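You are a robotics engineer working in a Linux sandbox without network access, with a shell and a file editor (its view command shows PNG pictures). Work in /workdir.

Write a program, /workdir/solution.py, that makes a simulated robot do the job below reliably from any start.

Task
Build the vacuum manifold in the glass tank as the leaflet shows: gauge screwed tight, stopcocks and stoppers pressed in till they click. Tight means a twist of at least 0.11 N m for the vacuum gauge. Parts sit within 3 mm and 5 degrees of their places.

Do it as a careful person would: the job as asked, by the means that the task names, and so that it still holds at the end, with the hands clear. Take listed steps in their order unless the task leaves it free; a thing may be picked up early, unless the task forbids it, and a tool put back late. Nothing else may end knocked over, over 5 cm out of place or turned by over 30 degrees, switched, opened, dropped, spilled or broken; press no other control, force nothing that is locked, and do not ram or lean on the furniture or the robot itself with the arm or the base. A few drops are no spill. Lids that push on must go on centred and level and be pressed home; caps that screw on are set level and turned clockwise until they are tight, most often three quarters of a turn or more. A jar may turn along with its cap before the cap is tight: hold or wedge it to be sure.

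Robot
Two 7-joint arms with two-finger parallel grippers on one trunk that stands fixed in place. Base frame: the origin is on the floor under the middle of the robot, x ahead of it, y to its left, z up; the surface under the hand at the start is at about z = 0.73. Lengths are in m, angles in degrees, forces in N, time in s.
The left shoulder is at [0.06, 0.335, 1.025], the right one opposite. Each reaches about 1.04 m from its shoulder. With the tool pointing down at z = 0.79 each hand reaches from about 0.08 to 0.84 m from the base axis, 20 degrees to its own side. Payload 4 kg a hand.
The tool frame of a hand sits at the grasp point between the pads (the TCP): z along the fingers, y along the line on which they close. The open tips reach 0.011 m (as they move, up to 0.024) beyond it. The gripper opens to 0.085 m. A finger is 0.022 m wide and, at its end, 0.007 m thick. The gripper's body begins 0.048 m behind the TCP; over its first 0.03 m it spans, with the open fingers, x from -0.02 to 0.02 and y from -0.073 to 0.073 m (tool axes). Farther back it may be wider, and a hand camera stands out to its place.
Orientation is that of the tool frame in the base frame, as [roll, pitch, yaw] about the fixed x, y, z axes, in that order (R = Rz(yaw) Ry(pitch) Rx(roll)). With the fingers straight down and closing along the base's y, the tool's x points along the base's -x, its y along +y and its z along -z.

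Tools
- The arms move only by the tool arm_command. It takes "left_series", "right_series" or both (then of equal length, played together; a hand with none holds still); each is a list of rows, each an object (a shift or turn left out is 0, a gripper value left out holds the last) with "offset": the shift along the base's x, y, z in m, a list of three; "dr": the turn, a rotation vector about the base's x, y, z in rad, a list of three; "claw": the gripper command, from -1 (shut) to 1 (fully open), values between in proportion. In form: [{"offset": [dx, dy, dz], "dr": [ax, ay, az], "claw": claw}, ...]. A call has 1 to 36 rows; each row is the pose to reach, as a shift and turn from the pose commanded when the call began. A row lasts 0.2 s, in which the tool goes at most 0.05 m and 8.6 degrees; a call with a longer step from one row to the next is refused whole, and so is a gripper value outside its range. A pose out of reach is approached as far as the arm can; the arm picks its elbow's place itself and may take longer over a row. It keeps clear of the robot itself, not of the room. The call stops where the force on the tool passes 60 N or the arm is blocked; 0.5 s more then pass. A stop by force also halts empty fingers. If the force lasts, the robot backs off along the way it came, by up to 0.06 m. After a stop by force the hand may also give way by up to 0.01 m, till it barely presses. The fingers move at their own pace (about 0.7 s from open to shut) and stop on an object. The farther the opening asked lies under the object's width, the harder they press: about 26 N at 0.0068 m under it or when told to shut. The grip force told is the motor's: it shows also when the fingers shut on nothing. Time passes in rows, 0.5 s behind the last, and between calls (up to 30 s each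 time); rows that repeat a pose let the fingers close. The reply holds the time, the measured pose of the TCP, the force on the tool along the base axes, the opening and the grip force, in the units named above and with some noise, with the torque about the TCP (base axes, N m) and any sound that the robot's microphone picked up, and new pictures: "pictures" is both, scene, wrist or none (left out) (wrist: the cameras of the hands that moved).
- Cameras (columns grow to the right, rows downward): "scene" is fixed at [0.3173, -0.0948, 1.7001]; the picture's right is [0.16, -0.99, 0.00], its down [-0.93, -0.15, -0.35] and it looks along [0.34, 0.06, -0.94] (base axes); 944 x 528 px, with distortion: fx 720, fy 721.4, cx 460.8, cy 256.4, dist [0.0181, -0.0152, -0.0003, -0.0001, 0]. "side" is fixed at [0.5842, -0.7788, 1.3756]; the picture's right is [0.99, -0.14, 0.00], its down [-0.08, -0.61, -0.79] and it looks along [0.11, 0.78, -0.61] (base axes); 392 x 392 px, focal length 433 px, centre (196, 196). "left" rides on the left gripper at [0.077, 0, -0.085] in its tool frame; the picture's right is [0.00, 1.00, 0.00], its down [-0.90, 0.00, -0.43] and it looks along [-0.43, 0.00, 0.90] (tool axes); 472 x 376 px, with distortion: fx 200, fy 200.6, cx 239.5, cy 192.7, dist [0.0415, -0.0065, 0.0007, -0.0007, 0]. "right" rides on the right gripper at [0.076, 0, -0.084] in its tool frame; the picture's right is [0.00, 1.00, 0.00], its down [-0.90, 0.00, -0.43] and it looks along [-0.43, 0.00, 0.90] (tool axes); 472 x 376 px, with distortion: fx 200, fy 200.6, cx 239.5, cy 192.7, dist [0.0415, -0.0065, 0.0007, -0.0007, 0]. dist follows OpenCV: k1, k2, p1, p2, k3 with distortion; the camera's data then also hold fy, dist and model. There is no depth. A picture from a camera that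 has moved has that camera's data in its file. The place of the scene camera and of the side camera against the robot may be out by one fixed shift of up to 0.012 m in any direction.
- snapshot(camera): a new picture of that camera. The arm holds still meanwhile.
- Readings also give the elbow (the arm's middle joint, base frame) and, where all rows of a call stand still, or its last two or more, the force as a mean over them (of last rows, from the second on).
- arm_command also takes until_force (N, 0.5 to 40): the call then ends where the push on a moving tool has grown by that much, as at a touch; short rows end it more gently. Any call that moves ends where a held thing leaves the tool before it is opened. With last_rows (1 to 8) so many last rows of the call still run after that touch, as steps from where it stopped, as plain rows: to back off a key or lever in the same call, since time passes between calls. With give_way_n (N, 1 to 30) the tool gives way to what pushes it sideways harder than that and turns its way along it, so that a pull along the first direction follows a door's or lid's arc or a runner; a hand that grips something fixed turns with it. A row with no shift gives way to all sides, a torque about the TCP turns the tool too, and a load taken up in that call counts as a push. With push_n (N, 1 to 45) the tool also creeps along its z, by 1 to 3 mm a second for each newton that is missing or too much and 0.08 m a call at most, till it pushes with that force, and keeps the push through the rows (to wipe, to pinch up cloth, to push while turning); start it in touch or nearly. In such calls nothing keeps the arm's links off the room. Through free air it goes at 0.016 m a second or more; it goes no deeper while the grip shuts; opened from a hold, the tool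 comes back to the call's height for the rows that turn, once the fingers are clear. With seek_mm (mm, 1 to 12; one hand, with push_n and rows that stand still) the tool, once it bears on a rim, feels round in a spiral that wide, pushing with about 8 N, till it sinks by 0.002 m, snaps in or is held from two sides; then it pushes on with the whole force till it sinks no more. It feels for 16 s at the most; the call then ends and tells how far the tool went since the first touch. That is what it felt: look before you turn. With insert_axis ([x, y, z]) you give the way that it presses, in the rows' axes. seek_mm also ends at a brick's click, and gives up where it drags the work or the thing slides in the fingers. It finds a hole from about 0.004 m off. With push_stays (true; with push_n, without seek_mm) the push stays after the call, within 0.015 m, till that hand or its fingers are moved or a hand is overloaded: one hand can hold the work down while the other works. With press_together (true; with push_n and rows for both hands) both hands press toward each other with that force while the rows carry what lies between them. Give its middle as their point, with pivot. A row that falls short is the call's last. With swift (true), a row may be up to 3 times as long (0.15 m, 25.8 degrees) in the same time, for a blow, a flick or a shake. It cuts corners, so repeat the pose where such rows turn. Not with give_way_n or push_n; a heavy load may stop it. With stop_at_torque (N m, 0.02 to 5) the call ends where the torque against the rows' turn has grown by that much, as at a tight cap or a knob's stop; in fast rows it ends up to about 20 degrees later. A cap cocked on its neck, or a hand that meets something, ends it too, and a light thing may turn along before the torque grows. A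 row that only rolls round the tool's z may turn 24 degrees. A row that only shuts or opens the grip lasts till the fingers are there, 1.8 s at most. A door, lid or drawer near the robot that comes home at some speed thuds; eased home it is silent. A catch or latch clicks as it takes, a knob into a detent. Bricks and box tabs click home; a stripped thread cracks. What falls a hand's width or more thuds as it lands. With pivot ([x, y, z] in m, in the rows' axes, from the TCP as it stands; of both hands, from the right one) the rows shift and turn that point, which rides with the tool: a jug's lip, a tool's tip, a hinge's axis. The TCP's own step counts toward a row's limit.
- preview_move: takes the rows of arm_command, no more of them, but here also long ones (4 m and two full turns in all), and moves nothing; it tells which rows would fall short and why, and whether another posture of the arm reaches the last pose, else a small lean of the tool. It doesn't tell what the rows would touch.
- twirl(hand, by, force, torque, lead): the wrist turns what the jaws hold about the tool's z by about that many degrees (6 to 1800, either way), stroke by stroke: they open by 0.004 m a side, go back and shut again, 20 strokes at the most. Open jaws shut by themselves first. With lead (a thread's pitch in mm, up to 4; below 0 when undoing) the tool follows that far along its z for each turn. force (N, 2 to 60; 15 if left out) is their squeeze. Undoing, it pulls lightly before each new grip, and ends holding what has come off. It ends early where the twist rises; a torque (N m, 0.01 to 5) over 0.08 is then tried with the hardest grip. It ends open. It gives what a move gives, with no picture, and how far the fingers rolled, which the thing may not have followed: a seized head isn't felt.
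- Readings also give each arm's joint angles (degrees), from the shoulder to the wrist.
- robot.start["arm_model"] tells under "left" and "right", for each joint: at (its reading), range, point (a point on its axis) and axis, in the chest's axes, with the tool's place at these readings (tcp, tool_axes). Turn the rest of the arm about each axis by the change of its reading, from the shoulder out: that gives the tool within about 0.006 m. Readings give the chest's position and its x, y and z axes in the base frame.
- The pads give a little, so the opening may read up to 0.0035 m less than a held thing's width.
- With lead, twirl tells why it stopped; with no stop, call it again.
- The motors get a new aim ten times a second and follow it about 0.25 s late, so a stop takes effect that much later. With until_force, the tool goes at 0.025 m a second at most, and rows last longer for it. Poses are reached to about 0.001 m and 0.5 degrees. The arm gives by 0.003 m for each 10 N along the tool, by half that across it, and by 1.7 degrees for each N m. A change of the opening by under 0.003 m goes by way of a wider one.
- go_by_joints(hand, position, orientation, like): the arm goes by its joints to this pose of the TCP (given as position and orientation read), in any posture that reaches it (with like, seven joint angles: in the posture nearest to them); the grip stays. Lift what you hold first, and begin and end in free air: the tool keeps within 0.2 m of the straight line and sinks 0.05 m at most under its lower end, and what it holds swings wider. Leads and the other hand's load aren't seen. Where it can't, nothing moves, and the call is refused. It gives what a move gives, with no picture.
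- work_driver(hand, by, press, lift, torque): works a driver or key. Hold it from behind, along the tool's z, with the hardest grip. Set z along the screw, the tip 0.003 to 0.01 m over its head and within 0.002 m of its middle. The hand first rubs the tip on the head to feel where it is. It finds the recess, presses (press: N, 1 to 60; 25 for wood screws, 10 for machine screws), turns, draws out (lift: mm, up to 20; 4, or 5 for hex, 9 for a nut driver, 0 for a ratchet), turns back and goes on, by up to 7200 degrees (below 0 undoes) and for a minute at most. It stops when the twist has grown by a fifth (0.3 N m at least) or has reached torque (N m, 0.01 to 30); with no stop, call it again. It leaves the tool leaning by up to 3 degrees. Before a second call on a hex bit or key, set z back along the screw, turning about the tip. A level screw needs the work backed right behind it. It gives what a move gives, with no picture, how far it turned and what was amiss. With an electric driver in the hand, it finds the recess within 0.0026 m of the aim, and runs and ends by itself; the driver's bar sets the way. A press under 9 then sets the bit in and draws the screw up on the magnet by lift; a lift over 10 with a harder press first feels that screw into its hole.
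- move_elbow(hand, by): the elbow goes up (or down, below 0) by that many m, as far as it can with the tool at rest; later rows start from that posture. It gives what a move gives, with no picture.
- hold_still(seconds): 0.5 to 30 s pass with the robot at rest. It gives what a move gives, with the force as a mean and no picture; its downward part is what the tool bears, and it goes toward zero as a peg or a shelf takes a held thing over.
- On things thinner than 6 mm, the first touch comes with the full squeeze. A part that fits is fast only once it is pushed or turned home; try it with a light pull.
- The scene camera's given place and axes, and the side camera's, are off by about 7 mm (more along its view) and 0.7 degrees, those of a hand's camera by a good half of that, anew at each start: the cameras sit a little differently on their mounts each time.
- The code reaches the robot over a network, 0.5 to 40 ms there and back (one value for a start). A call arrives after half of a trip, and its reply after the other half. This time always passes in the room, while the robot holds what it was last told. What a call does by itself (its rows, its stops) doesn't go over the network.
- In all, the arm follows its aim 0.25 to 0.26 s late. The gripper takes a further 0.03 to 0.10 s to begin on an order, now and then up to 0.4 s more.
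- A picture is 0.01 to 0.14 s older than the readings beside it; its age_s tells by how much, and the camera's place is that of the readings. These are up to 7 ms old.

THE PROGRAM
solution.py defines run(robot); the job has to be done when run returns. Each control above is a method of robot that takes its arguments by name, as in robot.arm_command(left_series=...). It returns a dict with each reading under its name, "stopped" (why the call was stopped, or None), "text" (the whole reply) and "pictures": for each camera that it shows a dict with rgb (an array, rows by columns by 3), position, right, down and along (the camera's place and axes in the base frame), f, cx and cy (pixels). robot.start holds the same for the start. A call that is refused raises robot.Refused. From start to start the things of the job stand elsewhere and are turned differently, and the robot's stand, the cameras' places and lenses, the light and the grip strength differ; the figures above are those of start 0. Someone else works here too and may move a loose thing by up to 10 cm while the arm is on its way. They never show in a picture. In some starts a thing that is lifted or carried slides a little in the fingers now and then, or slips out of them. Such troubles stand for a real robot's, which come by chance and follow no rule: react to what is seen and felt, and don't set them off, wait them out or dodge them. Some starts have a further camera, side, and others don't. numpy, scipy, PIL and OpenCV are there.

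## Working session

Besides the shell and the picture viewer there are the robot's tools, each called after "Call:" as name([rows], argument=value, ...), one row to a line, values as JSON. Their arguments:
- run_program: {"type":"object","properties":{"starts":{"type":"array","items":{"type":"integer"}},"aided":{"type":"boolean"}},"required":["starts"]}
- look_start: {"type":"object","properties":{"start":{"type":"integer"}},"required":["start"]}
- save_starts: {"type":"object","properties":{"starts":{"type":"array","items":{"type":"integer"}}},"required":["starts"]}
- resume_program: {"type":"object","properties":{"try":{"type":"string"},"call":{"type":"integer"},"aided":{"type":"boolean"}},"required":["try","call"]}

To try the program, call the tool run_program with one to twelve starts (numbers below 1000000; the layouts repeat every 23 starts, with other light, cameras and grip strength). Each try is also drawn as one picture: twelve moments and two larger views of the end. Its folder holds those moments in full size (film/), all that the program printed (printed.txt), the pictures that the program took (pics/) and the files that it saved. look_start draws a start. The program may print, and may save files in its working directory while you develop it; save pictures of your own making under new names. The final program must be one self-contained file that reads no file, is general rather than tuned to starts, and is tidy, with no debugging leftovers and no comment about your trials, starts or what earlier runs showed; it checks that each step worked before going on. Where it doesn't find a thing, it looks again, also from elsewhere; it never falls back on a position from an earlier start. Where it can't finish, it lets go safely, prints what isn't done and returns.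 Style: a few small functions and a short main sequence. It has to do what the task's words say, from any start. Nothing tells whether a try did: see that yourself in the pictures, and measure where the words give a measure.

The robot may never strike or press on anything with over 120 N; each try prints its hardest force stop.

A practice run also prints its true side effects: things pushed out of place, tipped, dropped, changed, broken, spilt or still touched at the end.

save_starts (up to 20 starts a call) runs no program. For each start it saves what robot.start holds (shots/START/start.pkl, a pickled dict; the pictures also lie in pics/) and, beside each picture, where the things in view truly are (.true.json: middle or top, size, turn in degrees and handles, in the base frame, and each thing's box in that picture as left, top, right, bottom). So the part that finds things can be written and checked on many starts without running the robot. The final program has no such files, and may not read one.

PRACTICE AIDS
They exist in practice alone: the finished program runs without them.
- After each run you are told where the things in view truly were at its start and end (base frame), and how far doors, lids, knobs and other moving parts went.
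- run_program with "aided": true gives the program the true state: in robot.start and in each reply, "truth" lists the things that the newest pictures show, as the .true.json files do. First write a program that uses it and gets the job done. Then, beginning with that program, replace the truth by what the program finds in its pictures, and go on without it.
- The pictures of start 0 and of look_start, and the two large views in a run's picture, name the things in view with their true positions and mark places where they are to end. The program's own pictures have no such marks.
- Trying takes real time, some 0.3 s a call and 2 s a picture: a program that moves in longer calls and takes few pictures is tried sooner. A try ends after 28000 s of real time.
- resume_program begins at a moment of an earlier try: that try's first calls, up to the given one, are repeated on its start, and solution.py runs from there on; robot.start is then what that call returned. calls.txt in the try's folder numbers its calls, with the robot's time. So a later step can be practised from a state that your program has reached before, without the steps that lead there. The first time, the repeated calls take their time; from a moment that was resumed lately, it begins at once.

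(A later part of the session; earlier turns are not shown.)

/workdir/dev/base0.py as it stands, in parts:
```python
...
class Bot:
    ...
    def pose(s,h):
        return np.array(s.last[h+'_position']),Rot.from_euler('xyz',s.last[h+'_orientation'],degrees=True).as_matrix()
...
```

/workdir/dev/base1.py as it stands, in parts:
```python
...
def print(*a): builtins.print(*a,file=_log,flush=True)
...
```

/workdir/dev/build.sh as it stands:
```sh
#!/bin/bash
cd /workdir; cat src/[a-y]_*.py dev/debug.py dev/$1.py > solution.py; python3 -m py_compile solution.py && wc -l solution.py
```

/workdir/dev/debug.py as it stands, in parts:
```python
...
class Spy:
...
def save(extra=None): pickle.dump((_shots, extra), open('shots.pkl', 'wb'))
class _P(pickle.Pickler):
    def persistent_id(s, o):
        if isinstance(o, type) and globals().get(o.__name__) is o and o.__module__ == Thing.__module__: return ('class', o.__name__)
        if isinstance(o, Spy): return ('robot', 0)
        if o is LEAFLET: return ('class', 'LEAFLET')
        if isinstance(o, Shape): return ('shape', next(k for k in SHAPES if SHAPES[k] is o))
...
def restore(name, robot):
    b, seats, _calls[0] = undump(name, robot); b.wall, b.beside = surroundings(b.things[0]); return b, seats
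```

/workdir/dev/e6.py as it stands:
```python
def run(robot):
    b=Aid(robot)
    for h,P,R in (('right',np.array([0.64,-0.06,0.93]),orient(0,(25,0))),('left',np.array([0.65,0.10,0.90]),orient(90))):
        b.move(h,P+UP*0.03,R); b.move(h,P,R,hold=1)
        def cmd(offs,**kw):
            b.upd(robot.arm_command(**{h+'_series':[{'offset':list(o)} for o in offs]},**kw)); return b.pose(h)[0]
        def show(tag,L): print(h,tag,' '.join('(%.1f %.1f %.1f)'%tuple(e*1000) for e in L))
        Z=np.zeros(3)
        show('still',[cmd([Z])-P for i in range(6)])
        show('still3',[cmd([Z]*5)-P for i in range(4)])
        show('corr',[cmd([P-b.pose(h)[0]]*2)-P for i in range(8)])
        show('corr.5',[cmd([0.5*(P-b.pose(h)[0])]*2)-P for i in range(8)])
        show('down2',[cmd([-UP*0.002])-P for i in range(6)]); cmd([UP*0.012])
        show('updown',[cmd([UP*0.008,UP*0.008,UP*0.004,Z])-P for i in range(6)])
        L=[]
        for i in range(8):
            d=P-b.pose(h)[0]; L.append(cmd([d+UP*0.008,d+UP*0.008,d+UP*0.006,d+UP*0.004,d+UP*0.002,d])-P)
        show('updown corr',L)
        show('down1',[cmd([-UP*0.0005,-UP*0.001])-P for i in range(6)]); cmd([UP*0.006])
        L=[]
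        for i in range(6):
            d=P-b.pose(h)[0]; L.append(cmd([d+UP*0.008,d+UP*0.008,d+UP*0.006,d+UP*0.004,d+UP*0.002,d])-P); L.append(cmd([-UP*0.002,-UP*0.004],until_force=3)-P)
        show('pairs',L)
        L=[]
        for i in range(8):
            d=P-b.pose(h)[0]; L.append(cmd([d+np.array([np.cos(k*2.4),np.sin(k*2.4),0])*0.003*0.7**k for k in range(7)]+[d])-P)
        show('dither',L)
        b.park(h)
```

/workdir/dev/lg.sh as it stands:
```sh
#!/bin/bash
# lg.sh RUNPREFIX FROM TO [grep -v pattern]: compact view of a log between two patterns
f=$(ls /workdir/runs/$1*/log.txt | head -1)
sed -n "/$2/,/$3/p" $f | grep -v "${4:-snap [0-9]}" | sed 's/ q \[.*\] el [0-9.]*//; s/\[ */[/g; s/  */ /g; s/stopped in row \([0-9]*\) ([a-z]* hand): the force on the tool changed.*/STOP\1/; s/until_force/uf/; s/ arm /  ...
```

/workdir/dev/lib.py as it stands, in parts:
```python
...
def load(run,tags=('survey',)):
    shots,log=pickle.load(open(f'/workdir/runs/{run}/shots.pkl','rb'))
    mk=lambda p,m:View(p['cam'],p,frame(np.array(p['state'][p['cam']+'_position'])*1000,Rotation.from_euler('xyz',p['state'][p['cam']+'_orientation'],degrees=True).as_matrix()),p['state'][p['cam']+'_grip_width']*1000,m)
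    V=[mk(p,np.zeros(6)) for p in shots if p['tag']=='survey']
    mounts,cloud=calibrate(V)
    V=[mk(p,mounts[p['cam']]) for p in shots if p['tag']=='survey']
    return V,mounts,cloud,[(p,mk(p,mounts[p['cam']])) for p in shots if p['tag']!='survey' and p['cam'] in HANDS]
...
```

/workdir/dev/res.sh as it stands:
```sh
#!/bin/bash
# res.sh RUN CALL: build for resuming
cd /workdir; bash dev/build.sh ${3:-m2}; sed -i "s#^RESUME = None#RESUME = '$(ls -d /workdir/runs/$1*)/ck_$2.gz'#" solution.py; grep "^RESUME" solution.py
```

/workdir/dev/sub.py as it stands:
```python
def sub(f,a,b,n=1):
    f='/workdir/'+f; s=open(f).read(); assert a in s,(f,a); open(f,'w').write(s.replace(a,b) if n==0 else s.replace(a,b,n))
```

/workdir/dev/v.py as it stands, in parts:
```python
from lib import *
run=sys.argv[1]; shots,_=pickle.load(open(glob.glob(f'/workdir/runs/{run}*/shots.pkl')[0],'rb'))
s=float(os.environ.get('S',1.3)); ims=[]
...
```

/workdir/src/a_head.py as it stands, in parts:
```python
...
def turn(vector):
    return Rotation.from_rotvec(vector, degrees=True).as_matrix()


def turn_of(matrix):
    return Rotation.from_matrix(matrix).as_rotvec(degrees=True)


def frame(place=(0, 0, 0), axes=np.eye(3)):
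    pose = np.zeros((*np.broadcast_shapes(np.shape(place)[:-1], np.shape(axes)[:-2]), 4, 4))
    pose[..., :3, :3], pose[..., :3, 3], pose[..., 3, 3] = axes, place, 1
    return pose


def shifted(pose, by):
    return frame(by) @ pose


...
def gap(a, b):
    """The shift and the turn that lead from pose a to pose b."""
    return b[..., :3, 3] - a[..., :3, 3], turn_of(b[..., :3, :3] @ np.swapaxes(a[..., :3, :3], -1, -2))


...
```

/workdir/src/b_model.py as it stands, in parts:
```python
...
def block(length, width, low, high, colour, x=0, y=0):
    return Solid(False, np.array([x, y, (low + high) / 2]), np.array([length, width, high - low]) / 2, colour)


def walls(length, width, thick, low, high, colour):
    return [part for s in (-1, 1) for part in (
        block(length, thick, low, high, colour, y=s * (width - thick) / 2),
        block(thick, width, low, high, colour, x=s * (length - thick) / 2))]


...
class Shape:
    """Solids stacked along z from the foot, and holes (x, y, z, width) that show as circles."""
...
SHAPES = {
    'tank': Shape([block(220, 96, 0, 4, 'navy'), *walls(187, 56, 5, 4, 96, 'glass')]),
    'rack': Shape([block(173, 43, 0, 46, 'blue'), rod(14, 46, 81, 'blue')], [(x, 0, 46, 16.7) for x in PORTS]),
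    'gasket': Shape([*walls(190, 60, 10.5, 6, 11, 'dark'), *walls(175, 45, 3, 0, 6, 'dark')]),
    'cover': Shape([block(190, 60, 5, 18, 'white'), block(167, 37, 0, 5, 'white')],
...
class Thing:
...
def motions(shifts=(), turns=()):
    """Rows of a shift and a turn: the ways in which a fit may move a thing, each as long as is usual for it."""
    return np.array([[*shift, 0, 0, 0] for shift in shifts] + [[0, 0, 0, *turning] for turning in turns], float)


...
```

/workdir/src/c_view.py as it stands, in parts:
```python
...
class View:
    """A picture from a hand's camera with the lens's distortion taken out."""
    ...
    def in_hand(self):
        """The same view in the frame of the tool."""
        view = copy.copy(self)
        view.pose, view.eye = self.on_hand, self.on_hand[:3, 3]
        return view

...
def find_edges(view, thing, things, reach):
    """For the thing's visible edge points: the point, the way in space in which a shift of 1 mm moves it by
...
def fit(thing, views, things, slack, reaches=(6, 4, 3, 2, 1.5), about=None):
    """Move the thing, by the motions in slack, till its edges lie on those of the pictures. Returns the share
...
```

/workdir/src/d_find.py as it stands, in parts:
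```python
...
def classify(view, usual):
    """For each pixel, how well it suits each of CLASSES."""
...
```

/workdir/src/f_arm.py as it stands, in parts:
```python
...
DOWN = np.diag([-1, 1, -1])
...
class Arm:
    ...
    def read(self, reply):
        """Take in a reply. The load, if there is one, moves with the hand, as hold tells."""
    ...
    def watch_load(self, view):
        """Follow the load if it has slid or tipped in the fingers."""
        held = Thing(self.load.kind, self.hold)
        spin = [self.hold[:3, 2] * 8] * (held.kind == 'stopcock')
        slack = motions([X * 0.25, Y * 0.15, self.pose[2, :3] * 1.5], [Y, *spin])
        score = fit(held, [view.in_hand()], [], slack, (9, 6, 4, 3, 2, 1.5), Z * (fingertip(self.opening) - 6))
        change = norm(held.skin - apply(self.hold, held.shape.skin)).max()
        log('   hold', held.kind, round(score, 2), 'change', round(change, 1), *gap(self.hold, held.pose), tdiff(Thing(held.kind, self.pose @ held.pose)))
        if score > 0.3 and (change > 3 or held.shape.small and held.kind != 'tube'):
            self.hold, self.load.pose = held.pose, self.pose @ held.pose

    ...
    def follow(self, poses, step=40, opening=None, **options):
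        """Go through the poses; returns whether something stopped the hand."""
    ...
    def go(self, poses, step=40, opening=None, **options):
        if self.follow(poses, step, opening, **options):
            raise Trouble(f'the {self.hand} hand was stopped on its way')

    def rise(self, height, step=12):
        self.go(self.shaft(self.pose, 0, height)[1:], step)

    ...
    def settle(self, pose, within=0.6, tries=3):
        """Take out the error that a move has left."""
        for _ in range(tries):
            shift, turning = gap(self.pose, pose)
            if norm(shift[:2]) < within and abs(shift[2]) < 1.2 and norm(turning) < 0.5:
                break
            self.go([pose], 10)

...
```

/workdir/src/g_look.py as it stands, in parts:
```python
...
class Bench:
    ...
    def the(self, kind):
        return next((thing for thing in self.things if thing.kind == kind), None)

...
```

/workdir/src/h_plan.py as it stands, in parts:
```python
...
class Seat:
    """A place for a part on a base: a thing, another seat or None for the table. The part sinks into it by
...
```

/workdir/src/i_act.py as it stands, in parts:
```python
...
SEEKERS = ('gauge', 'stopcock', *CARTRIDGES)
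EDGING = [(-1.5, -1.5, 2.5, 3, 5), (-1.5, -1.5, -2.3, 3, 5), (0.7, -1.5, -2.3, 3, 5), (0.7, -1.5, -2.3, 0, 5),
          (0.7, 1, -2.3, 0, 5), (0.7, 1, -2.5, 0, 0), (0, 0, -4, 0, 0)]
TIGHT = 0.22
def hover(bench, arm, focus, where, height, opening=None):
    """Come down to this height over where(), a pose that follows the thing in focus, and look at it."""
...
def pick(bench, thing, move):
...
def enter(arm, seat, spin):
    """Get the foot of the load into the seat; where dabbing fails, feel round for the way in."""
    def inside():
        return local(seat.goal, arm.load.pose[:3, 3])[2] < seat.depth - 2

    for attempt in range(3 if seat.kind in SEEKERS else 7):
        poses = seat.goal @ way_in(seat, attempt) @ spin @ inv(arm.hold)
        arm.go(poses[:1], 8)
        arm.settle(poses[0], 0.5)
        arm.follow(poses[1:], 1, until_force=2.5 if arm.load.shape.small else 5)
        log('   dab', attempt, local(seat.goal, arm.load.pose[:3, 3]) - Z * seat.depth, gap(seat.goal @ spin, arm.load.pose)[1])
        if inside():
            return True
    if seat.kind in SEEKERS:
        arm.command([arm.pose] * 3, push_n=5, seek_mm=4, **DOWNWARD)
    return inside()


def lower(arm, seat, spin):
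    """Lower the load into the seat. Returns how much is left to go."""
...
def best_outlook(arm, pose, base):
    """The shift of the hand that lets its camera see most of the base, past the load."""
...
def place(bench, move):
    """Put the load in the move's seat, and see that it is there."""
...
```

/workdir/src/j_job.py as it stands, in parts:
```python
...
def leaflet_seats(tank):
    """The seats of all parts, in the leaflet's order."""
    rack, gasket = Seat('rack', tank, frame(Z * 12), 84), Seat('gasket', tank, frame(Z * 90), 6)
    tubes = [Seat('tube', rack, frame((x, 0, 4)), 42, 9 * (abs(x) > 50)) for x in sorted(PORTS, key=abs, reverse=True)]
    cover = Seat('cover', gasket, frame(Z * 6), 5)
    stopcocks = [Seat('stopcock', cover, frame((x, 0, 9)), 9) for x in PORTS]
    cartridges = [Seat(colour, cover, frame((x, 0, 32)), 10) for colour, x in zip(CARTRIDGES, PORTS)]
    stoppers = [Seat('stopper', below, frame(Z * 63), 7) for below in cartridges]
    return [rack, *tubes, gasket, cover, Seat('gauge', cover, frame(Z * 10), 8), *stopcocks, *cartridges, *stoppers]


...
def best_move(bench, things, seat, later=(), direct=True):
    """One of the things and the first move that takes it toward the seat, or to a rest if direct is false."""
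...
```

View /workdir/pics/a.png

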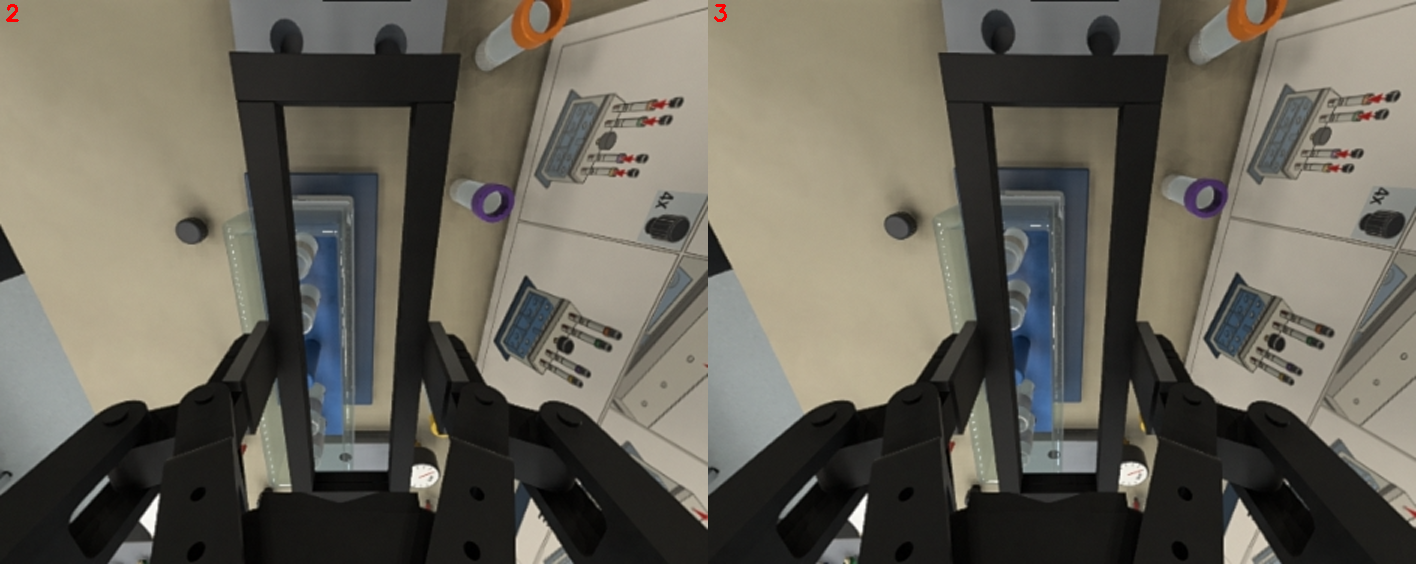

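```bash
cd /workdir/dev; cat lib.py | head -40; cat > t30.py <<'E'
from lib import *
import lib
shots,_=pickle.load(open('/workdir/runs/025_start6/shots.pkl','rb'))
b,seats=restore('/workdir/runs/024_start6/ck_172.gz',None)
def V(i):
    p=dict(shots[i]); p['rgb']=cv2.imdecode(p['rgb'],1); h=p['cam']; s=p['state']
    tool=frame(np.array(s[h+'_position'])*1000,Rotation.from_euler('xyz',s[h+'_orientation'],degrees=True).as_matrix())
    return View(h,p,tool,s[h+'_grip_width']*1000,b.arms[h=='right'].camera.mount)
v=V(2); g=b.the('gasket')
hold=frame((-0.9,0,21.5),DOWN)
for i in (2,3):
  v=V(i).in_hand()
  for L,W,te,ts in itertools.product((189,190,191),(60,),(9.5,10,10.5,11),(10,10.5,11)):
    sh=Shape([block(L,ts,6,11,'dark',y=s*(W-ts)/2) for s in (-1,1)]+[block(te,W,6,11,'dark',x=s*(L-te)/2) for s in (-1,1)]+walls(L-2*te+6,W-2*ts+6,3,0,6,'dark'))
    t=Thing('gasket',hold,sh); sc=fit(t,[v],[],motions([X*3,Y*3,Z*3],[Y*3,Z*3,X*3]),(6,4,3,2,1.5,1.5))
    r=find_edges(v,t,[],1.5); ok=r[:,7]>10
    if sc>0.5: print(i,L,W,te,ts,round(sc,2),round(np.sqrt(np.mean(r[ok,6]**2)),2),*gap(hold,t.pose))
E
python3 t30.py
```

```text
import pickle,glob,json,time,sys,os
import numpy as np,cv2
for f in sorted(glob.glob('/workdir/src/[a-y]_*.py')): exec(compile(open(f).read(),f,'exec'))
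np.set_printoptions(precision=2,suppress=True,linewidth=200)
NAME={'manifold tank':'tank','collecting rack':'rack','tank gasket':'gasket','manifold cover':'cover','collecting tube':'tube','vacuum gauge':'gauge','stopcock':'stopcock','cartridge stopper':'stopper'}
def truth(n):
    out={}
    for f in sorted(glob.glob(f'/workdir/shots/{n%23}/pics/*.true.json')):
        for t in json.load(open(f))['things']: out[(t['name'],tuple(t['centre']))]=t
    return list(out.values())
def tthing(t):
    k=NAME.get(t['name'],t['name'].split()[0]); R=turn(Z*t['yaw'])
    return Thing(k,frame(np.array(t['centre'])*1000-R@(SHAPES[k].middle-Y*2.7*(k=='stopcock')),R))
def load(run,tags=('survey',)):
    shots,log=pickle.load(open(f'/workdir/runs/{run}/shots.pkl','rb'))
    mk=lambda p,m:View(p['cam'],p,frame(np.array(p['state'][p['cam']+'_position'])*1000,Rotation.from_euler('xyz',p['state'][p['cam']+'_orientation'],degrees=True).as_matrix()),p['state'][p['cam']+'_grip_width']*1000,m)
    V=[mk(p,np.zeros(6)) for p in shots if p['tag']=='survey']
    mounts,cloud=calibrate(V)
    V=[mk(p,mounts[p['cam']]) for p in shots if p['tag']=='survey']
    return V,mounts,cloud,[(p,mk(p,mounts[p['cam']])) for p in shots if p['tag']!='survey' and p['cam'] in HANDS]
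def draw(view,things,box=None,s=3,others=None,gamma=1):
    im=view.rgb[...,::-1]
    x0,y0,x1,y1=box or (0,0,472,376)
    M=np.float32([[s,0,(0.5-x0)*s-0.5],[0,s,(0.5-y0)*s-0.5]])
    im=cv2.warpAffine(im,M,(int((x1-x0)*s),int((y1-y0)*s)),flags=cv2.INTER_CUBIC); im=(255*(im/255.)**gamma).astype(np.uint8)
    for t in things:
        P=apply(t.pose,t.shape.outline(local(t.pose,view.eye))[0]); P=P[~hidden(view.eye,P,others or things)]
        for u in view.pixels(P)@M[:,:2].T+M[:,2]:
            if abs(u).max()<5000: cv2.circle(im,(int(round(u[0])),int(round(u[1]))),1 if s>2.5 else 0,(0,0,255),-1)
    return im
def crop(view,thing,size=300,pad=1.15,things=None,gamma=1,show=True):
    c=view.pixels(thing.middle); r=max(8,pad*thing.shape.radius*200/local(view.pose,thing.middle)[2])
    return cv2.resize(draw(view,[thing] if show else [],(c[0]-r,c[1]-r,c[0]+r,c[1]+r),size/2/r,things,gamma),(size,size))
def best_views(V,t,n):
    ok=[v for v in V if v.sees(v.pixels(apply(t.pose,t.shape.skin[::7]))).mean()>0.9]
    return sorted(ok,key=lambda v:norm(v.eye-t.middle))[:n]
def grid(ims,cols,out='/workdir/pics/a.png'):
    ims=list(ims)
    while len(ims)%cols: ims.append(ims[0]*0)
    cv2.imwrite(out,np.vstack([np.hstack(ims[i:i+cols]) for i in range(0,len(ims),cols)]))Traceback (most recent call last):
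  File "/workdir/dev/t30.py", line 4, in <module>
    b,seats=restore('/workdir/runs/024_start6/ck_172.gz',None)
            ^^^^^^^
NameError: name 'restore' is not defined
```

```bash
cd /workdir/dev; cat >> lib.py <<'E'

_d=open('/workdir/dev/debug.py').read()
exec(_d[_d.index('class _P'):]); _calls=[0]
def log(*a): pass
def tdiff(t): return ''
def shots_of(run): return pickle.load(open(glob.glob(f'/workdir/runs/{run}*/shots.pkl')[0],'rb'))[0]
def view_of(p,b):
    p=dict(p); p['rgb']=cv2.imdecode(p['rgb'],1); h=p['cam']; s=p['state']; arm=b.arms[h=='right']
    tool=frame(np.array(s[h+'_position'])*1000,Rotation.from_euler('xyz',s[h+'_orientation'],degrees=True).as_matrix())
    v=View(h,p,tool,s[h+'_grip_width']*1000,arm.camera.mount); classify(v,arm.tone); return v
E
python3 t30.py
```

```text
2 189 60 9.5 10.5 0.52 0.35 [-0.01  0.34  0.06] [ 0.14 -0.38 -0.27]
2 189 60 10 10.5 0.52 0.38 [-0.04  0.34  0.03] [ 0.06 -0.41 -0.28]
2 189 60 10.5 10 0.73 0.36 [0.09 0.35 0.96] [ 0.37  0.14 -0.27]
2 189 60 10.5 10.5 0.74 0.31 [0.01 0.35 0.11] [ 0.17 -0.35 -0.27]
2 190 60 9.5 10.5 0.52 0.34 [-0.5   0.34  0.02] [ 0.12 -0.44 -0.27]
2 190 60 10 10.5 0.52 0.38 [-0.55  0.33 -0.05] [-0.02 -0.46 -0.28]
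2 190 60 10.5 10 0.73 0.37 [-0.41  0.34  0.93] [ 0.36  0.11 -0.27]
2 190 60 10.5 10.5 0.75 0.31 [-0.49  0.34  0.07] [ 0.14 -0.39 -0.26]
2 191 60 9.5 10.5 0.52 0.35 [-1.01  0.34 -0.03] [ 0.11 -0.44 -0.27]
2 191 60 10 10.5 0.52 0.39 [-1.05  0.35 -0.04] [ 0.02 -0.43 -0.28]
2 191 60 10.5 10 0.73 0.37 [-0.9   0.34  1.  ] [ 0.28  0.14 -0.25]
2 191 60 10.5 10.5 0.75 0.32 [-1.    0.34 -0.02] [ 0.12 -0.43 -0.27]
3 189 60 10 10 0.55 0.48 [0.4  0.23 0.9 ] [ 0.82 -0.43 -0.15]
3 189 60 10 10.5 0.73 0.36 [ 0.24  0.22 -0.11] [-0.12 -0.84 -0.18]
3 189 60 10.5 10 0.72 0.42 [0.51 0.21 1.08] [ 0.72 -0.36 -0.14]
3 189 60 10.5 10.5 0.75 0.34 [0.41 0.21 0.03] [ 0.23 -0.86 -0.16]
3 190 60 10 10 0.52 0.48 [-0.09  0.24  0.94] [ 0.64 -0.41 -0.15]
3 190 60 10 10.5 0.73 0.34 [-0.27  0.21 -0.15] [-0.29 -0.85 -0.18]
3 190 60 10.5 10 0.72 0.4 [0.01 0.22 1.06] [ 0.81 -0.37 -0.15]
3 190 60 10.5 10.5 0.75 0.32 [-0.09  0.22 -0.01] [ 0.18 -0.87 -0.16]
3 191 60 10 10.5 0.72 0.39 [-0.76  0.22 -0.15] [-0.21 -0.86 -0.17]
3 191 60 10.5 10 0.73 0.41 [-0.49  0.23  1.03] [ 0.66 -0.38 -0.16]
3 191 60 10.5 10.5 0.74 0.35 [-0.59  0.23 -0.05] [ 0.18 -0.94 -0.17]
```

```bash
cd /workdir/dev; python3 - <<'E'
from sub import sub
sub('src/f_arm.py',"""        spin = [self.hold[:3, 2] * 8] * (held.kind == 'stopcock')
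        slack = motions([X * 0.25, Y * 0.15, self.pose[2, :3] * 1.5], [Y, *spin])
""","""        spin = self.hold[:3, 2] * (8 if held.kind == 'stopcock' else 0 if held.shape.small else 0.2)
        slack = motions([X * (0.25 if held.shape.small else 1), Y * 0.15, self.pose[2, :3] * 1.5], [Y, spin])
""")
sub('src/f_arm.py',"(change > 3 or held.shape.small and held.kind != 'tube')","(change > 3 or held.kind != 'tube')")
sub('src/i_act.py',"""EDGING = [(-1.5, -1.5, 2.5, 3, 5), (-1.5, -1.5, -2.3, 3, 5), (0.7, -1.5, -2.3, 3, 5), (0.7, -1.5, -2.3, 0, 5),
          (0.7, 1, -2.3, 0, 5), (0.7, 1, -2.5, 0, 0), (0, 0, -4, 0, 0)]""",
"""EDGING = [(-2.5, -1.5, 2.5, 3, 6), (-2.5, -1.5, -3, 3, 6), (1.5, -1.5, -3, 3, 6), (1.5, -1.5, -3, 0, 6),
          (1.5, 1.5, -3, 0, 6), (1.5, 1.5, -3.5, 0, 0), (1, 1, -5, 0, 0)]""")
sub('src/i_act.py',"""        arm.settle(poses[0], 0.5)
        arm.follow(poses[1:], 1, until_force=2.5 if arm.load.shape.small else 5)
""","""        arm.settle(poses[0], 0.5 if arm.load.shape.small else 1)
        arm.follow(poses[1:], 1, until_force=2.5 if arm.load.shape.small else 15)
""")
sub('src/i_act.py',"range(3 if seat.kind in SEEKERS else 7)","range(3 if seat.kind in SEEKERS else 7 if arm.load.shape.small else 1)")
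E
cat > e7.py <<'E'
RESUME = None
def run(robot):
    spy = Spy(robot); rng = np.random.default_rng(1)
    try:
        b, seats = restore(RESUME, spy)
        for seat in [s for s in seats if not s.thing][:2]:
            thing, move = best_move(b, [b.the(seat.kind)], seat); pick(b, thing, move); arm = move.arm; base = seat.footing
            tool = lambda: seat.goal @ move.spin @ inv(arm.hold)
            for k in range(7):
                aside = best_outlook(arm, shifted(tool(), Z * (seat.depth + 30)), base)
                hover(b, arm, base, lambda: shifted(tool(), aside), seat.depth + 30)
                err = frame([*rng.normal(0, 0.6, 2), rng.normal(0, 0.4)], turn(Z * rng.normal(0, 0.25))); keep = seat.offset; seat.offset = keep @ err
                arm.go([shifted(tool(), Z * max(arm.pose[2, 3] - tool()[2, 3], seat.depth + 10)), shifted(tool(), Z * (seat.depth + 6))], 15)
                left = lower(arm, seat, move.spin); seat.offset = keep
                log('RESULT', seat.kind, round(left + err[2, 3], 1), 'err', err[:3, 3], round(turn_of(err[:3, :3])[2], 2))
                arm.rise(seat.depth + 10 - left, 4)
            for _ in range(3):
                try: place(b, move); break
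                except Trouble as t: log('TROUBLE', t)
    except Exception: log(traceback.format_exc()); print('EXC', traceback.format_exc()[-200:])
    print('real', round(time.time() - _t0)); save()
E
cd ..; bash dev/res.sh 024 172 e7
```

```text
1701 solution.py
RESUME = '/workdir/runs/024_start6/ck_172.gz'
```

Call:
resume_program(try="024_start6", call=172, aided=true)

```text
start 6: the program ran to its end; ended at 396 s after 77 calls; force stops 0; side effects: vm gasket is still touched; picture: runs/026_start6/film.png
truly, at the start (base frame, m): manifold tank middle [0.655, 0.027, 0.778], turned -90.0 degrees; collecting rack middle [0.513, 0.238, 0.77], turned 176.0 degrees; tank gasket middle [0.482, 0.08, 0.735], turned -108.0 degrees; manifold cover middle [0.473, -0.267, 0.739], turned 104.0 degrees; collecting tube middle [0.654, 0.312, 0.771], turned -92.0 degrees; orange cartridge middle [0.766, 0.202, 0.765], turned -5.0 degrees; collecting tube middle [0.653, 0.276, 0.771], turned -92.0 degrees; green cartridge middle [0.549, 0.333, 0.765], turned -126.0 degrees; collecting tube middle [0.652, 0.24, 0.771], turned -92.0 degrees; purple cartridge middle [0.761, 0.126, 0.765], turned -153.0 degrees; collecting tube middle [0.65, 0.204, 0.771], turned -92.0 degrees; yellow cartridge middle [0.754, -0.038, 0.765], turned -92.0 degrees; vacuum gauge middle [0.75, -0.138, 0.75], turned 75.0 degrees; stopcock middle [0.572, -0.059, 0.746], turned -8.0 degrees; cartridge stopper middle [0.487, -0.132, 0.739], turned 58.0 degrees; stopcock middle [0.647, -0.285, 0.746], turned -26.0 degrees
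truly, at the end (base frame, m): manifold tank middle [0.655, 0.027, 0.778], turned -90.0 degrees; collecting rack middle [0.655, 0.026, 0.782], turned -90.0 degrees; tank gasket middle [0.656, 0.025, 0.837], turned 90.0 degrees; manifold cover middle [0.473, -0.267, 0.739], turned 104.0 degrees; collecting tube middle [0.655, -0.047, 0.783], turned 89.0 degrees; orange cartridge middle [0.766, 0.202, 0.765], turned -5.0 degrees; collecting tube middle [0.655, 0.066, 0.783], turned -150.0 degrees; green cartridge middle [0.549, 0.333, 0.765], turned -126.0 degrees; collecting tube middle [0.655, -0.014, 0.783], turned -150.0 degrees; purple cartridge middle [0.761, 0.126, 0.765], turned -153.0 degrees; collecting tube middle [0.656, 0.099, 0.783], turned -90.0 degrees; yellow cartridge middle [0.754, -0.038, 0.765], turned -92.0 degrees; vacuum gauge middle [0.75, -0.138, 0.75], turned 75.0 degrees; stopcock middle [0.572, -0.059, 0.746], turned -8.0 degrees; cartridge stopper middle [0.487, -0.132, 0.739], turned 58.0 degrees; stopcock middle [0.647, -0.285, 0.746], turned -26.0 degrees
EXC ^^^^^^^^^^^
  File "solution.py", line 1560, in best_move
    raise Trouble(f'there is no way to take the {seat.kind} to its place')
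<run_path>.Trouble: there is no way to take the cover to its place

real 107
```

```bash
cd /workdir; grep -E "RESULT|dab|hold|seen \*|TROUBLE|placed|left [-0-9]|Trace|MOVE" runs/026*/log.txt | sed 's/\[ */[/g; s/  */ /g' | cut -c1-130
```

```text
[173 0] MOVE gasket [482.3 79.4 735.5] 0 left 7.0 lean 0 open 82 82 to seat
[175 265] seen * gasket 0.76 was 0.84 [-0.3 0.2 0. ] -0.0 T[0. 0.4 -0.5] tilt 0 dyaw -0.0
[177 267] seen * gasket 0.84 was 0.84 [0.5 -0.4 0. ] 0.0 T[-0.5 0.8 -0.5] tilt 0 dyaw -0.1
[186 281] hold gasket 0.75 change 1.3 [-1.1 0.2 0.4] [-0. -0.2 0. ] T[-0.3 0.3 0.2] tilt 0 dyaw 0.2
[186 281] seen * tank 0.69 was 0.86 [-0.2 -0.2 0. ] -0.0 T[0.2 0.5 0. ] tilt 0 dyaw 0.1
[189 290] dab 0 [0.2 0.4 -2.4] [0.1 0.8 0.3]
[191 292] RESULT gasket 3.9 err [0.2 0.5 0.1] -0.33
[194 295] hold gasket 0.77 change 0.8 [0.5 0.2 0.1] [0. 0.3 -0.1] T[0.1 0.3 0.8] tilt 0 dyaw 0.2
[194 295] seen * tank 0.7 was 0.86 [0.3 0.5 0. ] 0.2 T[-0.1 0. 0. ] tilt 0 dyaw -0.1
[198 305] dab 0 [-0.4 0.3 -1.6] [0.1 0. -0. ]
[198 305] RESULT gasket 4.2 err [0.5 0.3 -0.2] 0.15
[201 307] hold gasket 0.78 change 0.6 [-0.4 -0.1 -0.2] [0. -0.1 -0.1] T[-0.7 0.1 0.8] tilt 0 dyaw -0.4
[201 307] seen * tank 0.69 was 0.86 [0.1 -0.7 0. ] -0.2 T[-0.2 0.7 0. ] tilt 0 dyaw 0.1
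[204 316] dab 0 [-0.1 0.6 -1.9] [0.2 0.7 0.1]
[204 316] RESULT gasket 4.1 err [0.2 0.2 0. ] 0.14
[207 318] hold gasket 0.75 change 0.3 [-0. -0.2 0.2] [-0. -0. 0.] T[-0.6 0.5 0.5] tilt 0 dyaw -0.1
[207 318] seen * tank 0.66 was 0.86 [-0.2 0.3 0. ] 0.2 T[-0.1 0.4 0. ] tilt 0 dyaw -0.1
[210 327] dab 0 [0.6 0.9 -1.3] [-0.2 0.3 -0.1]
[210 327] RESULT gasket 4.5 err [-0.4 -0.1 -0.2] 0.15
[213 329] hold gasket 0.72 change 0.4 [-0. 0.2 -0.2] [-0. 0.1 0.1] T[-0.2 0.7 0.2] tilt 0 dyaw -0.2
[213 329] seen * tank 0.68 was 0.86 [-0. -0.4 0. ] -0.1 T[-0. 0.8 0. ] tilt 0 dyaw 0.0
[216 338] dab 0 [-0.1 1.1 -1.6] [0.4 0.6 0.1]
[216 338] RESULT gasket 4.1 err [0. -0.2 -0.3] -0.06
[219 340] hold gasket 0.77 change 0.4 [-0.3 0.1 0.2] [-0. -0. -0.] T[-0.1 0.6 -0.1] tilt 0 dyaw 0.0
[219 340] seen * tank 0.7 was 0.86 [0. -0. 0.] 0.1 T[-0.1 0.8 0. ] tilt 0 dyaw -0.1
[222 349] dab 0 [0.1 1. -2.2] [0. 0.2 -0.1]
[224 351] RESULT gasket 4.2 err [0. -0.2 0.5] 0.25
[227 354] hold gasket 0.78 change 0.3 [0.2 -0.1 0. ] [0. 0. -0.] T[-0.6 -0. 0.2] tilt 0 dyaw -0.3
[227 354] seen * tank 0.64 was 0.86 [-0. 0.1 0. ] -0.0 T[-0. 0.7 0. ] tilt 0 dyaw -0.0
[230 362] dab 0 [1.8 2.1 -1.7] [-0.3 0.3 0.2]
[230 362] RESULT gasket 4.3 err [-1.6 -1.1 -0.1] -0.11
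[233 365] hold gasket 0.78 change 0.3 [0.1 0.2 -0.1] [-0. 0. -0.] T[-0.5 -0.1 0.4] tilt 0 dyaw -0.1
[233 365] seen * tank 0.67 was 0.86 [0.2 0.1 0. ] 0.1 T[-0.2 0.6 0. ] tilt 0 dyaw -0.1
[236 374] dab 0 [0.2 0.9 -1.7] [0.2 0.6 -0. ]
[236 374] left 4.3 off [1.1 -0.2] []
[237 375] TROUBLE the gasket did not go in
[239 376] hold gasket 0.77 change 0.4 [0. -0.1 0.2] [-0. -0.1 -0. ] T[-0. -0.1 0.4] tilt 0 dyaw -0.2
[239 376] seen * tank 0.66 was 0.86 [-0.2 0. 0. ] -0.0 T[-0.1 0.6 0. ] tilt 0 dyaw -0.1
[242 384] dab 0 [0.2 1.3 -1.6] [0.2 -0. 0. ]
[242 384] left 4.4 off [1.3 -0.2] []
[243 385] TROUBLE the gasket did not go in
[245 387] hold gasket 0.76 change 0.2 [-0.2 -0. -0.1] [-0. 0. 0.] T[-0.7 0.3 0.4] tilt 0 dyaw -0.1
[245 387] seen * tank 0.68 was 0.86 [0.2 -0.2 0. ] -0.1 T[-0.2 0.8 0. ] tilt 0 dyaw -0.0
[248 395] dab 0 [0.1 0.8 -1.9] [0. 0.6 0.1]
[248 395] left 4.1 off [1.1 -0.1] []
[249 396] TROUBLE the gasket did not go in
[249 396] Traceback (most recent call last):
```

```bash
cd /workdir; bash dev/lg.sh 026 "^.178 " "^.200 " "snap \|seen\|hold" ; echo; bash dev/lg.sh 023 "MOVE gasket" "MOVE cover" "snap \|seen\|hold"
```

```text
[178 268] l 3 p [482.5 79.5 756.7] w 82.1 F [-0.1, 0.6, 0.0] Mz 0.02
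[179 269] l 3 uf=4 p [482.9 78.4 749.9] w 82.1 F [-0.1, -0.4, 0.2] Mz 0.01
[180 270] l 2 p [482. 79.6 751.1] w 82.1 F [-0.3, -0.7, 0.2] Mz -0.01
[181 271] l 2 p [483. 80. 750.9] w 82.1 F [-0.3, 0.8, -0.8] Mz 0.01
[182 272] l 2 p [481.9 78. 750. ] w 82.1 F [-0.1, 0.4, 0.1] Mz 0.03
[183 274] l 1 p [481.9 78. 750.3] w 60.0 F [0.0, -0.3, -0.4] Mz 0.0
[184 275] l 3 p [484. 79.3 771.8] w 60.0 F [-0.8, -0.4, -0.2] Mz 0.01
[185 281] l 28 p [601.1 -2.9 874. ] w 60.0 F [0.5, 0.0, 0.1] Mz 0.01
[187 283] l 7 p [655.4 29.1 855.3] w 60.0 F [0.7, 0.0, -0.5] Mz 0.01
[188 284] l 2 p [655.9 29.9 855.9] w 60.0 F [-0.2, 1.1, -1.2] Mz 0.0
[189 290] l 24 uf=15 p [655.7 28.4 844.4] w 60.0 F [-4.3, 2.2, 7.5] Mz 0.24
[189 290] dab 0 [0.2 0.4 -2.4] [0.1 0.8 0.3]
[190 291] l 5 uf=2.5 p [655.6 28.4 844.6] w 60.0 F [-2.4, 3.0, 3.2] Mz 0.14 STOP3
[191 292] l 6 push_n=5 give_way_n=1 p [655.3 28.5 844.6] w 60.0 F [2.4, 1.0, 2.0] Mz 0.04
[191 292] RESULT gasket 3.9 err [0.2 0.5 0.1] -0.33
[192 294] l 5 p [655. 28.7 852.9] w 60.0 F [-0.2, 1.1, -0.7] Mz -0.01
[193 295] l 3 p [604.4 0.6 879.4] w 60.0 F [0.8, 0.2, -0.2] Mz 0.02
[195 297] l 7 p [653.8 25.8 851.4] w 60.0 F [-0.5, -0.7, -0.9] Mz -0.01
[196 298] l 2 p [656.5 30.6 855.9] w 60.0 F [0.1, -0.5, 0.3] Mz 0.01
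[197 299] l 2 p [655.3 29.4 855.7] w 60.0 F [0.7, 0.1, 0.2] Mz 0.01
[198 305] l 24 uf=15 p [655.2 28.7 844.9] w 60.0 F [-0.4, 2.1, 3.1] Mz -0.04
[198 305] dab 0 [-0.4 0.3 -1.6] [0.1 0. -0. ]
[198 305] RESULT gasket 4.2 err [0.5 0.3 -0.2] 0.15
[199 306] l 4 p [654. 27.9 852.3] w 60.0 F [0.4, 0.0, -0.3] Mz -0.01
[200 307] l 3 p [604.3 -2.8 875.2] w 60.0 F [-0.7, 0.4, -0.5] Mz -0.04

[239 320] MOVE gasket [481.7 79.8 735.5] 0 left 11.3 lean 25 open 82 82 to seat
[240 323] l 12 p [484.7 84.2 867.7] w 82.5 F [0.7, 0.6, -0.1] Mz 0.02
[242 325] l 6 p [482.4 88.7 772. ] w 82.5 F [0.0, -0.7, -0.7] Mz 0.04
[244 326] l 3 p [485.9 85.6 759.5] w 82.5 F [-0.7, 0.1, -0.1] Mz -0.01
[245 327] l 2 p [485.7 86.2 760.1] w 82.5 F [-0.6, 0.1, -0.3] Mz 0.04
[246 328] l 3 uf=4 p [485.1 87.2 754.7] w 82.5 F [0.0, 0.4, 0.1] Mz -0.02
[247 329] l 2 p [484.9 85. 754.2] w 82.5 F [-0.1, -0.1, -0.5] Mz 0.02
[248 330] l 2 p [484.9 86.6 752.5] w 82.5 F [-0.2, 1.1, 0.7] Mz 0.02
[249 331] l 2 p [484.7 87. 754.7] w 82.5 F [0.6, 0.9, 0.0] Mz 0.02
[250 332] l 1 p [484.8 87.1 755. ] w 59.8 F [-0.4, 0.3, 2.8] Mz -0.01
[251 334] l 3 p [485.1 86.3 774.3] w 59.8 F [-0.7, -0.1, -0.2] Mz -0.02
[252 335] l 6 p [568.6 34. 880. ] w 59.8 F [-0.6, -0.1, -0.8] Mz -0.04
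[253 335] base tank 0.94 [1.8 -0.6 0. ] [-0. -0. -0.4] T[-0.8 -0. -0. ] tilt 0 dyaw 0.0
[254 338] l 9 p [658.2 35.4 854.2] w 59.8 F [0.4, 0.4, -0.2] Mz 0.0
[254 338] aim gasket [655.8 27. 820. ]
[255 339] l 2 p [655.3 34.4 853.8] w 59.8 F [-0.1, 0.2, -0.2] Mz -0.01
[256 340] l 2 p [656. 34.8 855. ] w 59.8 F [0.3, -0.5, -1.3] Mz 0.04
[257 341] l 9 uf=2.5 p [654.8 35.6 851. ] w 59.8 F [0.6, 0.1, -0.6] Mz -0.01 STOP6
[258 348] l 3 push_n=5 seek_mm=4 p [654.6 34.9 847. ] w 59.8 F [0.4, 0.0, 1.8] Mz -0.14 went: [-0.0002, -0.0003, -0.0026] stopped in row 3 (left hand): it sank and bears 
[259 349] l 4 uf=2.5 p [654.6 34.8 846.8] w 59.8 F [-0.4, -1.0, 0.1] Mz -0.05 STOP3
[260 351] l 6 push_n=5 p [654.8 34.6 846.5] w 59.8 F [-1.1, 1.0, 5.7] Mz -0.3
[260 351] left 1.5 off [-0.8 -0.1] []
[261 353] l 1 p [654.9 34.6 846.4] w 82.2 F [-0.2, -1.3, -0.3] Mz 0.01
[262 355] l 5 p [654.9 35.5 888.4] w 82.2 F [-0.6, -1.1, -0.4] Mz -0.01
[263 355] placed gasket 0.62 [-0.5 -0.1 0. ] [0. 0. -0.] T[-0.3 0. -0.5] tilt 0 dyaw 0.0
[263 355] CHECKPOINT 263
[264 359] l 15 p [331.3 459.8 1010.6] w 82.2 F [-0.8, 0.6, -0.2] Mz -0.01
[265 359] MOVE cover [472.8 -267.3 739. ] 0 right 2.6 lean 0 open 82 82 to seat
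```

```bash
cd /workdir/dev; python3 - <<'E'
from sub import sub
sub('src/b_model.py',"walls(187, 56, 5, 4, 96, 'glass')","walls(190, 60, 7, 4, 96, 'glass')")
sub('src/b_model.py',"walls(175, 45, 3, 0, 6, 'dark')","walls(175, 45, 3, 0, 6, 'dark')")
sub('src/j_job.py',"Seat('gasket', tank, frame(Z * 90), 6)","Seat('gasket', tank, frame(Z * 90), 6, 1.2)")
sub('dev/e7.py',"b, seats = restore(RESUME, spy)","b, seats = restore(RESUME, spy); seats[5].drop = 1.2")
sub('dev/e7.py',"range(7)","range(6)")
E
cd ..; bash dev/res.sh 024 172 e7
```

```text
1701 solution.py
RESUME = '/workdir/runs/024_start6/ck_172.gz'
```

Call:
resume_program(try="024_start6", call=172, aided=true)

```text
start 6: the program ran to its end; ended at 582 s after 190 calls; force stops 0; side effects: vm lid is still touched; picture: runs/027_start6/film.png
truly, at the start (base frame, m): manifold tank middle [0.655, 0.027, 0.778], turned -90.0 degrees; collecting rack middle [0.513, 0.238, 0.77], turned 176.0 degrees; tank gasket middle [0.482, 0.08, 0.735], turned -108.0 degrees; manifold cover middle [0.473, -0.267, 0.739], turned 104.0 degrees; collecting tube middle [0.654, 0.312, 0.771], turned -92.0 degrees; orange cartridge middle [0.766, 0.202, 0.765], turned -5.0 degrees; collecting tube middle [0.653, 0.276, 0.771], turned -92.0 degrees; green cartridge middle [0.549, 0.333, 0.765], turned -126.0 degrees; collecting tube middle [0.652, 0.24, 0.771], turned -92.0 degrees; purple cartridge middle [0.761, 0.126, 0.765], turned -153.0 degrees; collecting tube middle [0.65, 0.204, 0.771], turned -92.0 degrees; yellow cartridge middle [0.754, -0.038, 0.765], turned -92.0 degrees; vacuum gauge middle [0.75, -0.138, 0.75], turned 75.0 degrees; stopcock middle [0.572, -0.059, 0.746], turned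 -8.0 degrees; cartridge stopper middle [0.487, -0.132, 0.739], turned 58.0 degrees; stopcock middle [0.647, -0.285, 0.746], turned -26.0 degrees
truly, at the end (base frame, m): manifold tank middle [0.655, 0.027, 0.778], turned -90.0 degrees; collecting rack middle [0.655, 0.026, 0.782], turned -90.0 degrees; tank gasket middle [0.674, 0.023, 0.831], turned 77.0 degrees; manifold cover middle [0.33, -0.464, 0.988], turned -45.0 degrees; collecting tube middle [0.655, -0.047, 0.783], turned 89.0 degrees; orange cartridge middle [0.766, 0.202, 0.765], turned -5.0 degrees; collecting tube middle [0.655, 0.065, 0.783], turned -150.0 degrees; green cartridge middle [0.549, 0.333, 0.765], turned -126.0 degrees; collecting tube middle [0.655, -0.014, 0.783], turned -150.0 degrees; purple cartridge middle [0.761, 0.126, 0.765], turned -153.0 degrees; collecting tube middle [0.656, 0.099, 0.783], turned -90.0 degrees; yellow cartridge middle [0.754, -0.038, 0.765], turned -92.0 degrees; vacuum gauge middle [0.75, -0.138, 0.75], turned 75.0 degrees; stopcock middle [0.572, -0.059, 0.746], turned -8.0 degrees; cartridge stopper middle [0.487, -0.132, 0.739], turned 58.0 degrees; stopcock middle [0.647, -0.285, 0.746], turned -26.0 degrees
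real 307
```

```bash
cd /workdir; grep -E "RESULT|dab|TROUBLE|placed|left [-0-9]|Trace|MOVE|uf=15|until_force=15" runs/027*/log.txt | sed 's/\[ */[/g; s/  */ /g; s/ q .*//' | cut -c1-130; grep -E "seen \*|hold" runs/027*/log.txt | sed 's/\[ */[/g; s/  */ /g' | awk 'NR%3==0' | cut -c1-130
```

```text
[173 0] MOVE gasket [482.3 79.4 735.5] 0 left 2.9 lean 0 open 82 82 to seat
[186 287] l arm 25 until_force=15 p [655.9 27.1 848.6] w 60.0 F [-4.6, 5.0, 2.7] Mz 0.21
[186 287] dab 0 [0.2 0.3 -3.2] [-0.2 0.3 0.3]
[188 290] RESULT gasket -1.5 err [0.2 0.5 0.1] -0.33
[196 303] l arm 25 until_force=15 p [655.7 26.7 847.2] w 60.0 F [-1.1, 1.9, 0.6] Mz -0.02
[196 303] dab 0 [0.2 0.8 -4.3] [-0.2 0.1 -0.1]
[197 305] RESULT gasket -1.5 err [0.5 0.3 -0.2] 0.15
[203 316] l arm 24 until_force=15 p [655.8 26.9 847.4] w 60.0 F [-4.5, 3.5, 1.4] Mz -0.02
[203 316] dab 0 [0. 0.7 -4.4] [-0.3 0.4 -0.1]
[204 318] RESULT gasket -1.6 err [0.2 0.2 0. ] 0.14
[213 332] l arm 25 until_force=15 p [654.7 26.9 847.5] w 60.0 F [1.9, 0.6, 0.2] Mz -0.12
[213 332] dab 0 [0.5 0.1 -4.2] [-0.1 -0.1 0.1]
[214 334] RESULT gasket -1.9 err [-0.4 -0.1 -0.2] 0.15
[220 346] l arm 25 until_force=15 p [655.8 26.9 849.2] w 60.0 F [-3.2, 3.8, 1.4] Mz -0.04
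[220 346] dab 0 [0.3 0.8 -2.3] [0. 0.1 0.1]
[222 348] RESULT gasket -1.7 err [0. -0.2 -0.3] -0.06
[228 360] l arm 25 until_force=15 p [655.8 26.8 847.4] w 60.0 F [-0.3, 0.2, -0.4] Mz -0.03
[228 360] dab 0 [0.5 1.2 -5.1] [0. 0.2 -0.2]
[229 362] RESULT gasket -1.9 err [0. -0.2 0.5] 0.25
[236 374] l arm 24 until_force=15 p [655.8 26.8 849.2] w 60.0 F [-4.7, 4.2, 2.6] Mz -0.03
[236 374] dab 0 [0.5 0.8 -2.6] [0.2 0.5 0. ]
[238 377] left -1.5 off [0.3 -0.6] []
[241 380] placed gasket 0.79 [0.5 -0.3 0. ] [0. 0. 0.1] T[-0.3 -0.3 -0.5] tilt 0 dyaw -0.1
[245 387] MOVE cover [473.3 -267.2 739. ] 0 right 2.6 lean 0 open 82 82 to seat
[263 416] r arm 24 until_force=15 p [654.7 25.4 856.5] w 60.0 F [1.5, 3.0, -0.6] Mz 0.14
[263 416] dab 0 [2.2 0.8 -3.1] [-0.4 -0.1 0.1]
[265 419] RESULT cover 1.4 err [-1.6 -1.1 -0.1] -0.11
[271 432] r arm 24 until_force=15 p [656.3 25.4 856.4] w 60.0 F [-0.5, 0.5, 0.2] Mz 0.06
[271 432] dab 0 [0.6 2. -3.6] [-0.1 0.2 0.1]
[273 435] RESULT cover 1.9 err [0.1 0.1 0.8] -0.28
[281 450] r arm 25 until_force=15 p [656.5 25.3 854.2] w 60.0 F [-1.1, 1.3, 0.7] Mz 0.01
[281 450] dab 0 [0.6 -0.1 -5.5] [0.3 0. 0.1]
[282 452] RESULT cover -0.4 err [-0.2 1.2 0.3] 0.17
[288 464] r arm 24 until_force=15 p [654.9 25.4 856.6] w 60.0 F [2.3, 3.3, 1.7] Mz 0.06
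[288 464] dab 0 [0.6 0.7 -3. ] [-0.2 -0.4 0.4]
[290 467] RESULT cover -0.6 err [-0.3 -1. 0.1] 0.03
[296 479] r arm 24 until_force=15 p [655.2 25.2 853.9] w 60.0 F [-0.2, -0.1, -1.0] Mz -0.04
[296 479] dab 0 [0.8 0.6 -5.1] [0.1 0.1 0.2]
[297 480] RESULT cover -0.2 err [-0.7 -0.4 -0. ] -0.24
[304 493] r arm 24 until_force=15 p [656.2 25. 853.9] w 60.0 F [-2.2, 0.7, 1.7] Mz 0.2
[304 493] dab 0 [0.3 0.7 -5.4] [0.3 0.3 0.3]
[305 495] RESULT cover -0.4 err [-0.1 0.1 0. ] -0.13
[324 518] TROUBLE the gasket was not where it had been
[343 551] TROUBLE the gasket was not where it had been
[362 582] TROUBLE the gasket was not where it had been
[183 278] hold gasket 0.73 change 1.2 [-1. 0.2 0.2] [-0. -0.2 0. ] T[0.3 0.6 0.5] tilt 0 dyaw -0.1
[191 292] seen * tank 0.69 was 0.86 [-0.2 -0.3 0. ] -0.1 T[0.1 0.6 0. ] tilt 0 dyaw 0.1
[207 321] hold gasket 0.75 change 0.3 [0.2 -0.1 0.1] [-0. 0. 0.] T[-0.3 0.1 0.7] tilt 1 dyaw -0.3
[217 337] seen * tank 0.92 was 0.86 [0.5 0.2 0. ] 0.2 T[-0.3 0.3 0. ] tilt 0 dyaw -0.1
[232 365] hold gasket 0.77 change 0.3 [0.1 -0.1 -0.1] [0. -0. -0.] T[0.4 0.7 -0.1] tilt 0 dyaw 0.0
[249 392] seen * cover 0.99 was 0.71 [-0.2 0.4 0. ] -0.0 T[-0. 0.3 0. ] tilt 0 dyaw -0.4
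[268 423] hold cover 0.92 change 0.8 [-0. -0. -0.6] [0. -0.2 -0. ] T[0.2 -0.2 0.6] tilt 0 dyaw 0.3
[276 439] seen * gasket 0.54 was 0.84 [1.3 -0. 0. ] -0.4 T[0.3 -0.1 -0.5] tilt 0 dyaw 0.3
[293 470] hold cover 0.87 change 0.6 [-0.2 0.1 -0.4] [0. -0.1 0.1] T[-0. -0.3 0.1] tilt 0 dyaw 0.2
[300 483] seen * gasket 0.44 was 0.84 [0.6 -0.1 0. ] -0.3 T[-0.7 0.2 -0.5] tilt 0 dyaw 0.2
[327 530] hold cover 0.89 change 0.3 [0. 0. 0.1] [0. -0.1 0.1] T[-0.3 -0.2 -0.3] tilt 0 dyaw 0.1
[346 561] seen * gasket 0.19 was 0.84 [3.8 1.3 0. ] -0.2 T[14.1 -4. 5.5] tilt 0 dyaw -12.5
```

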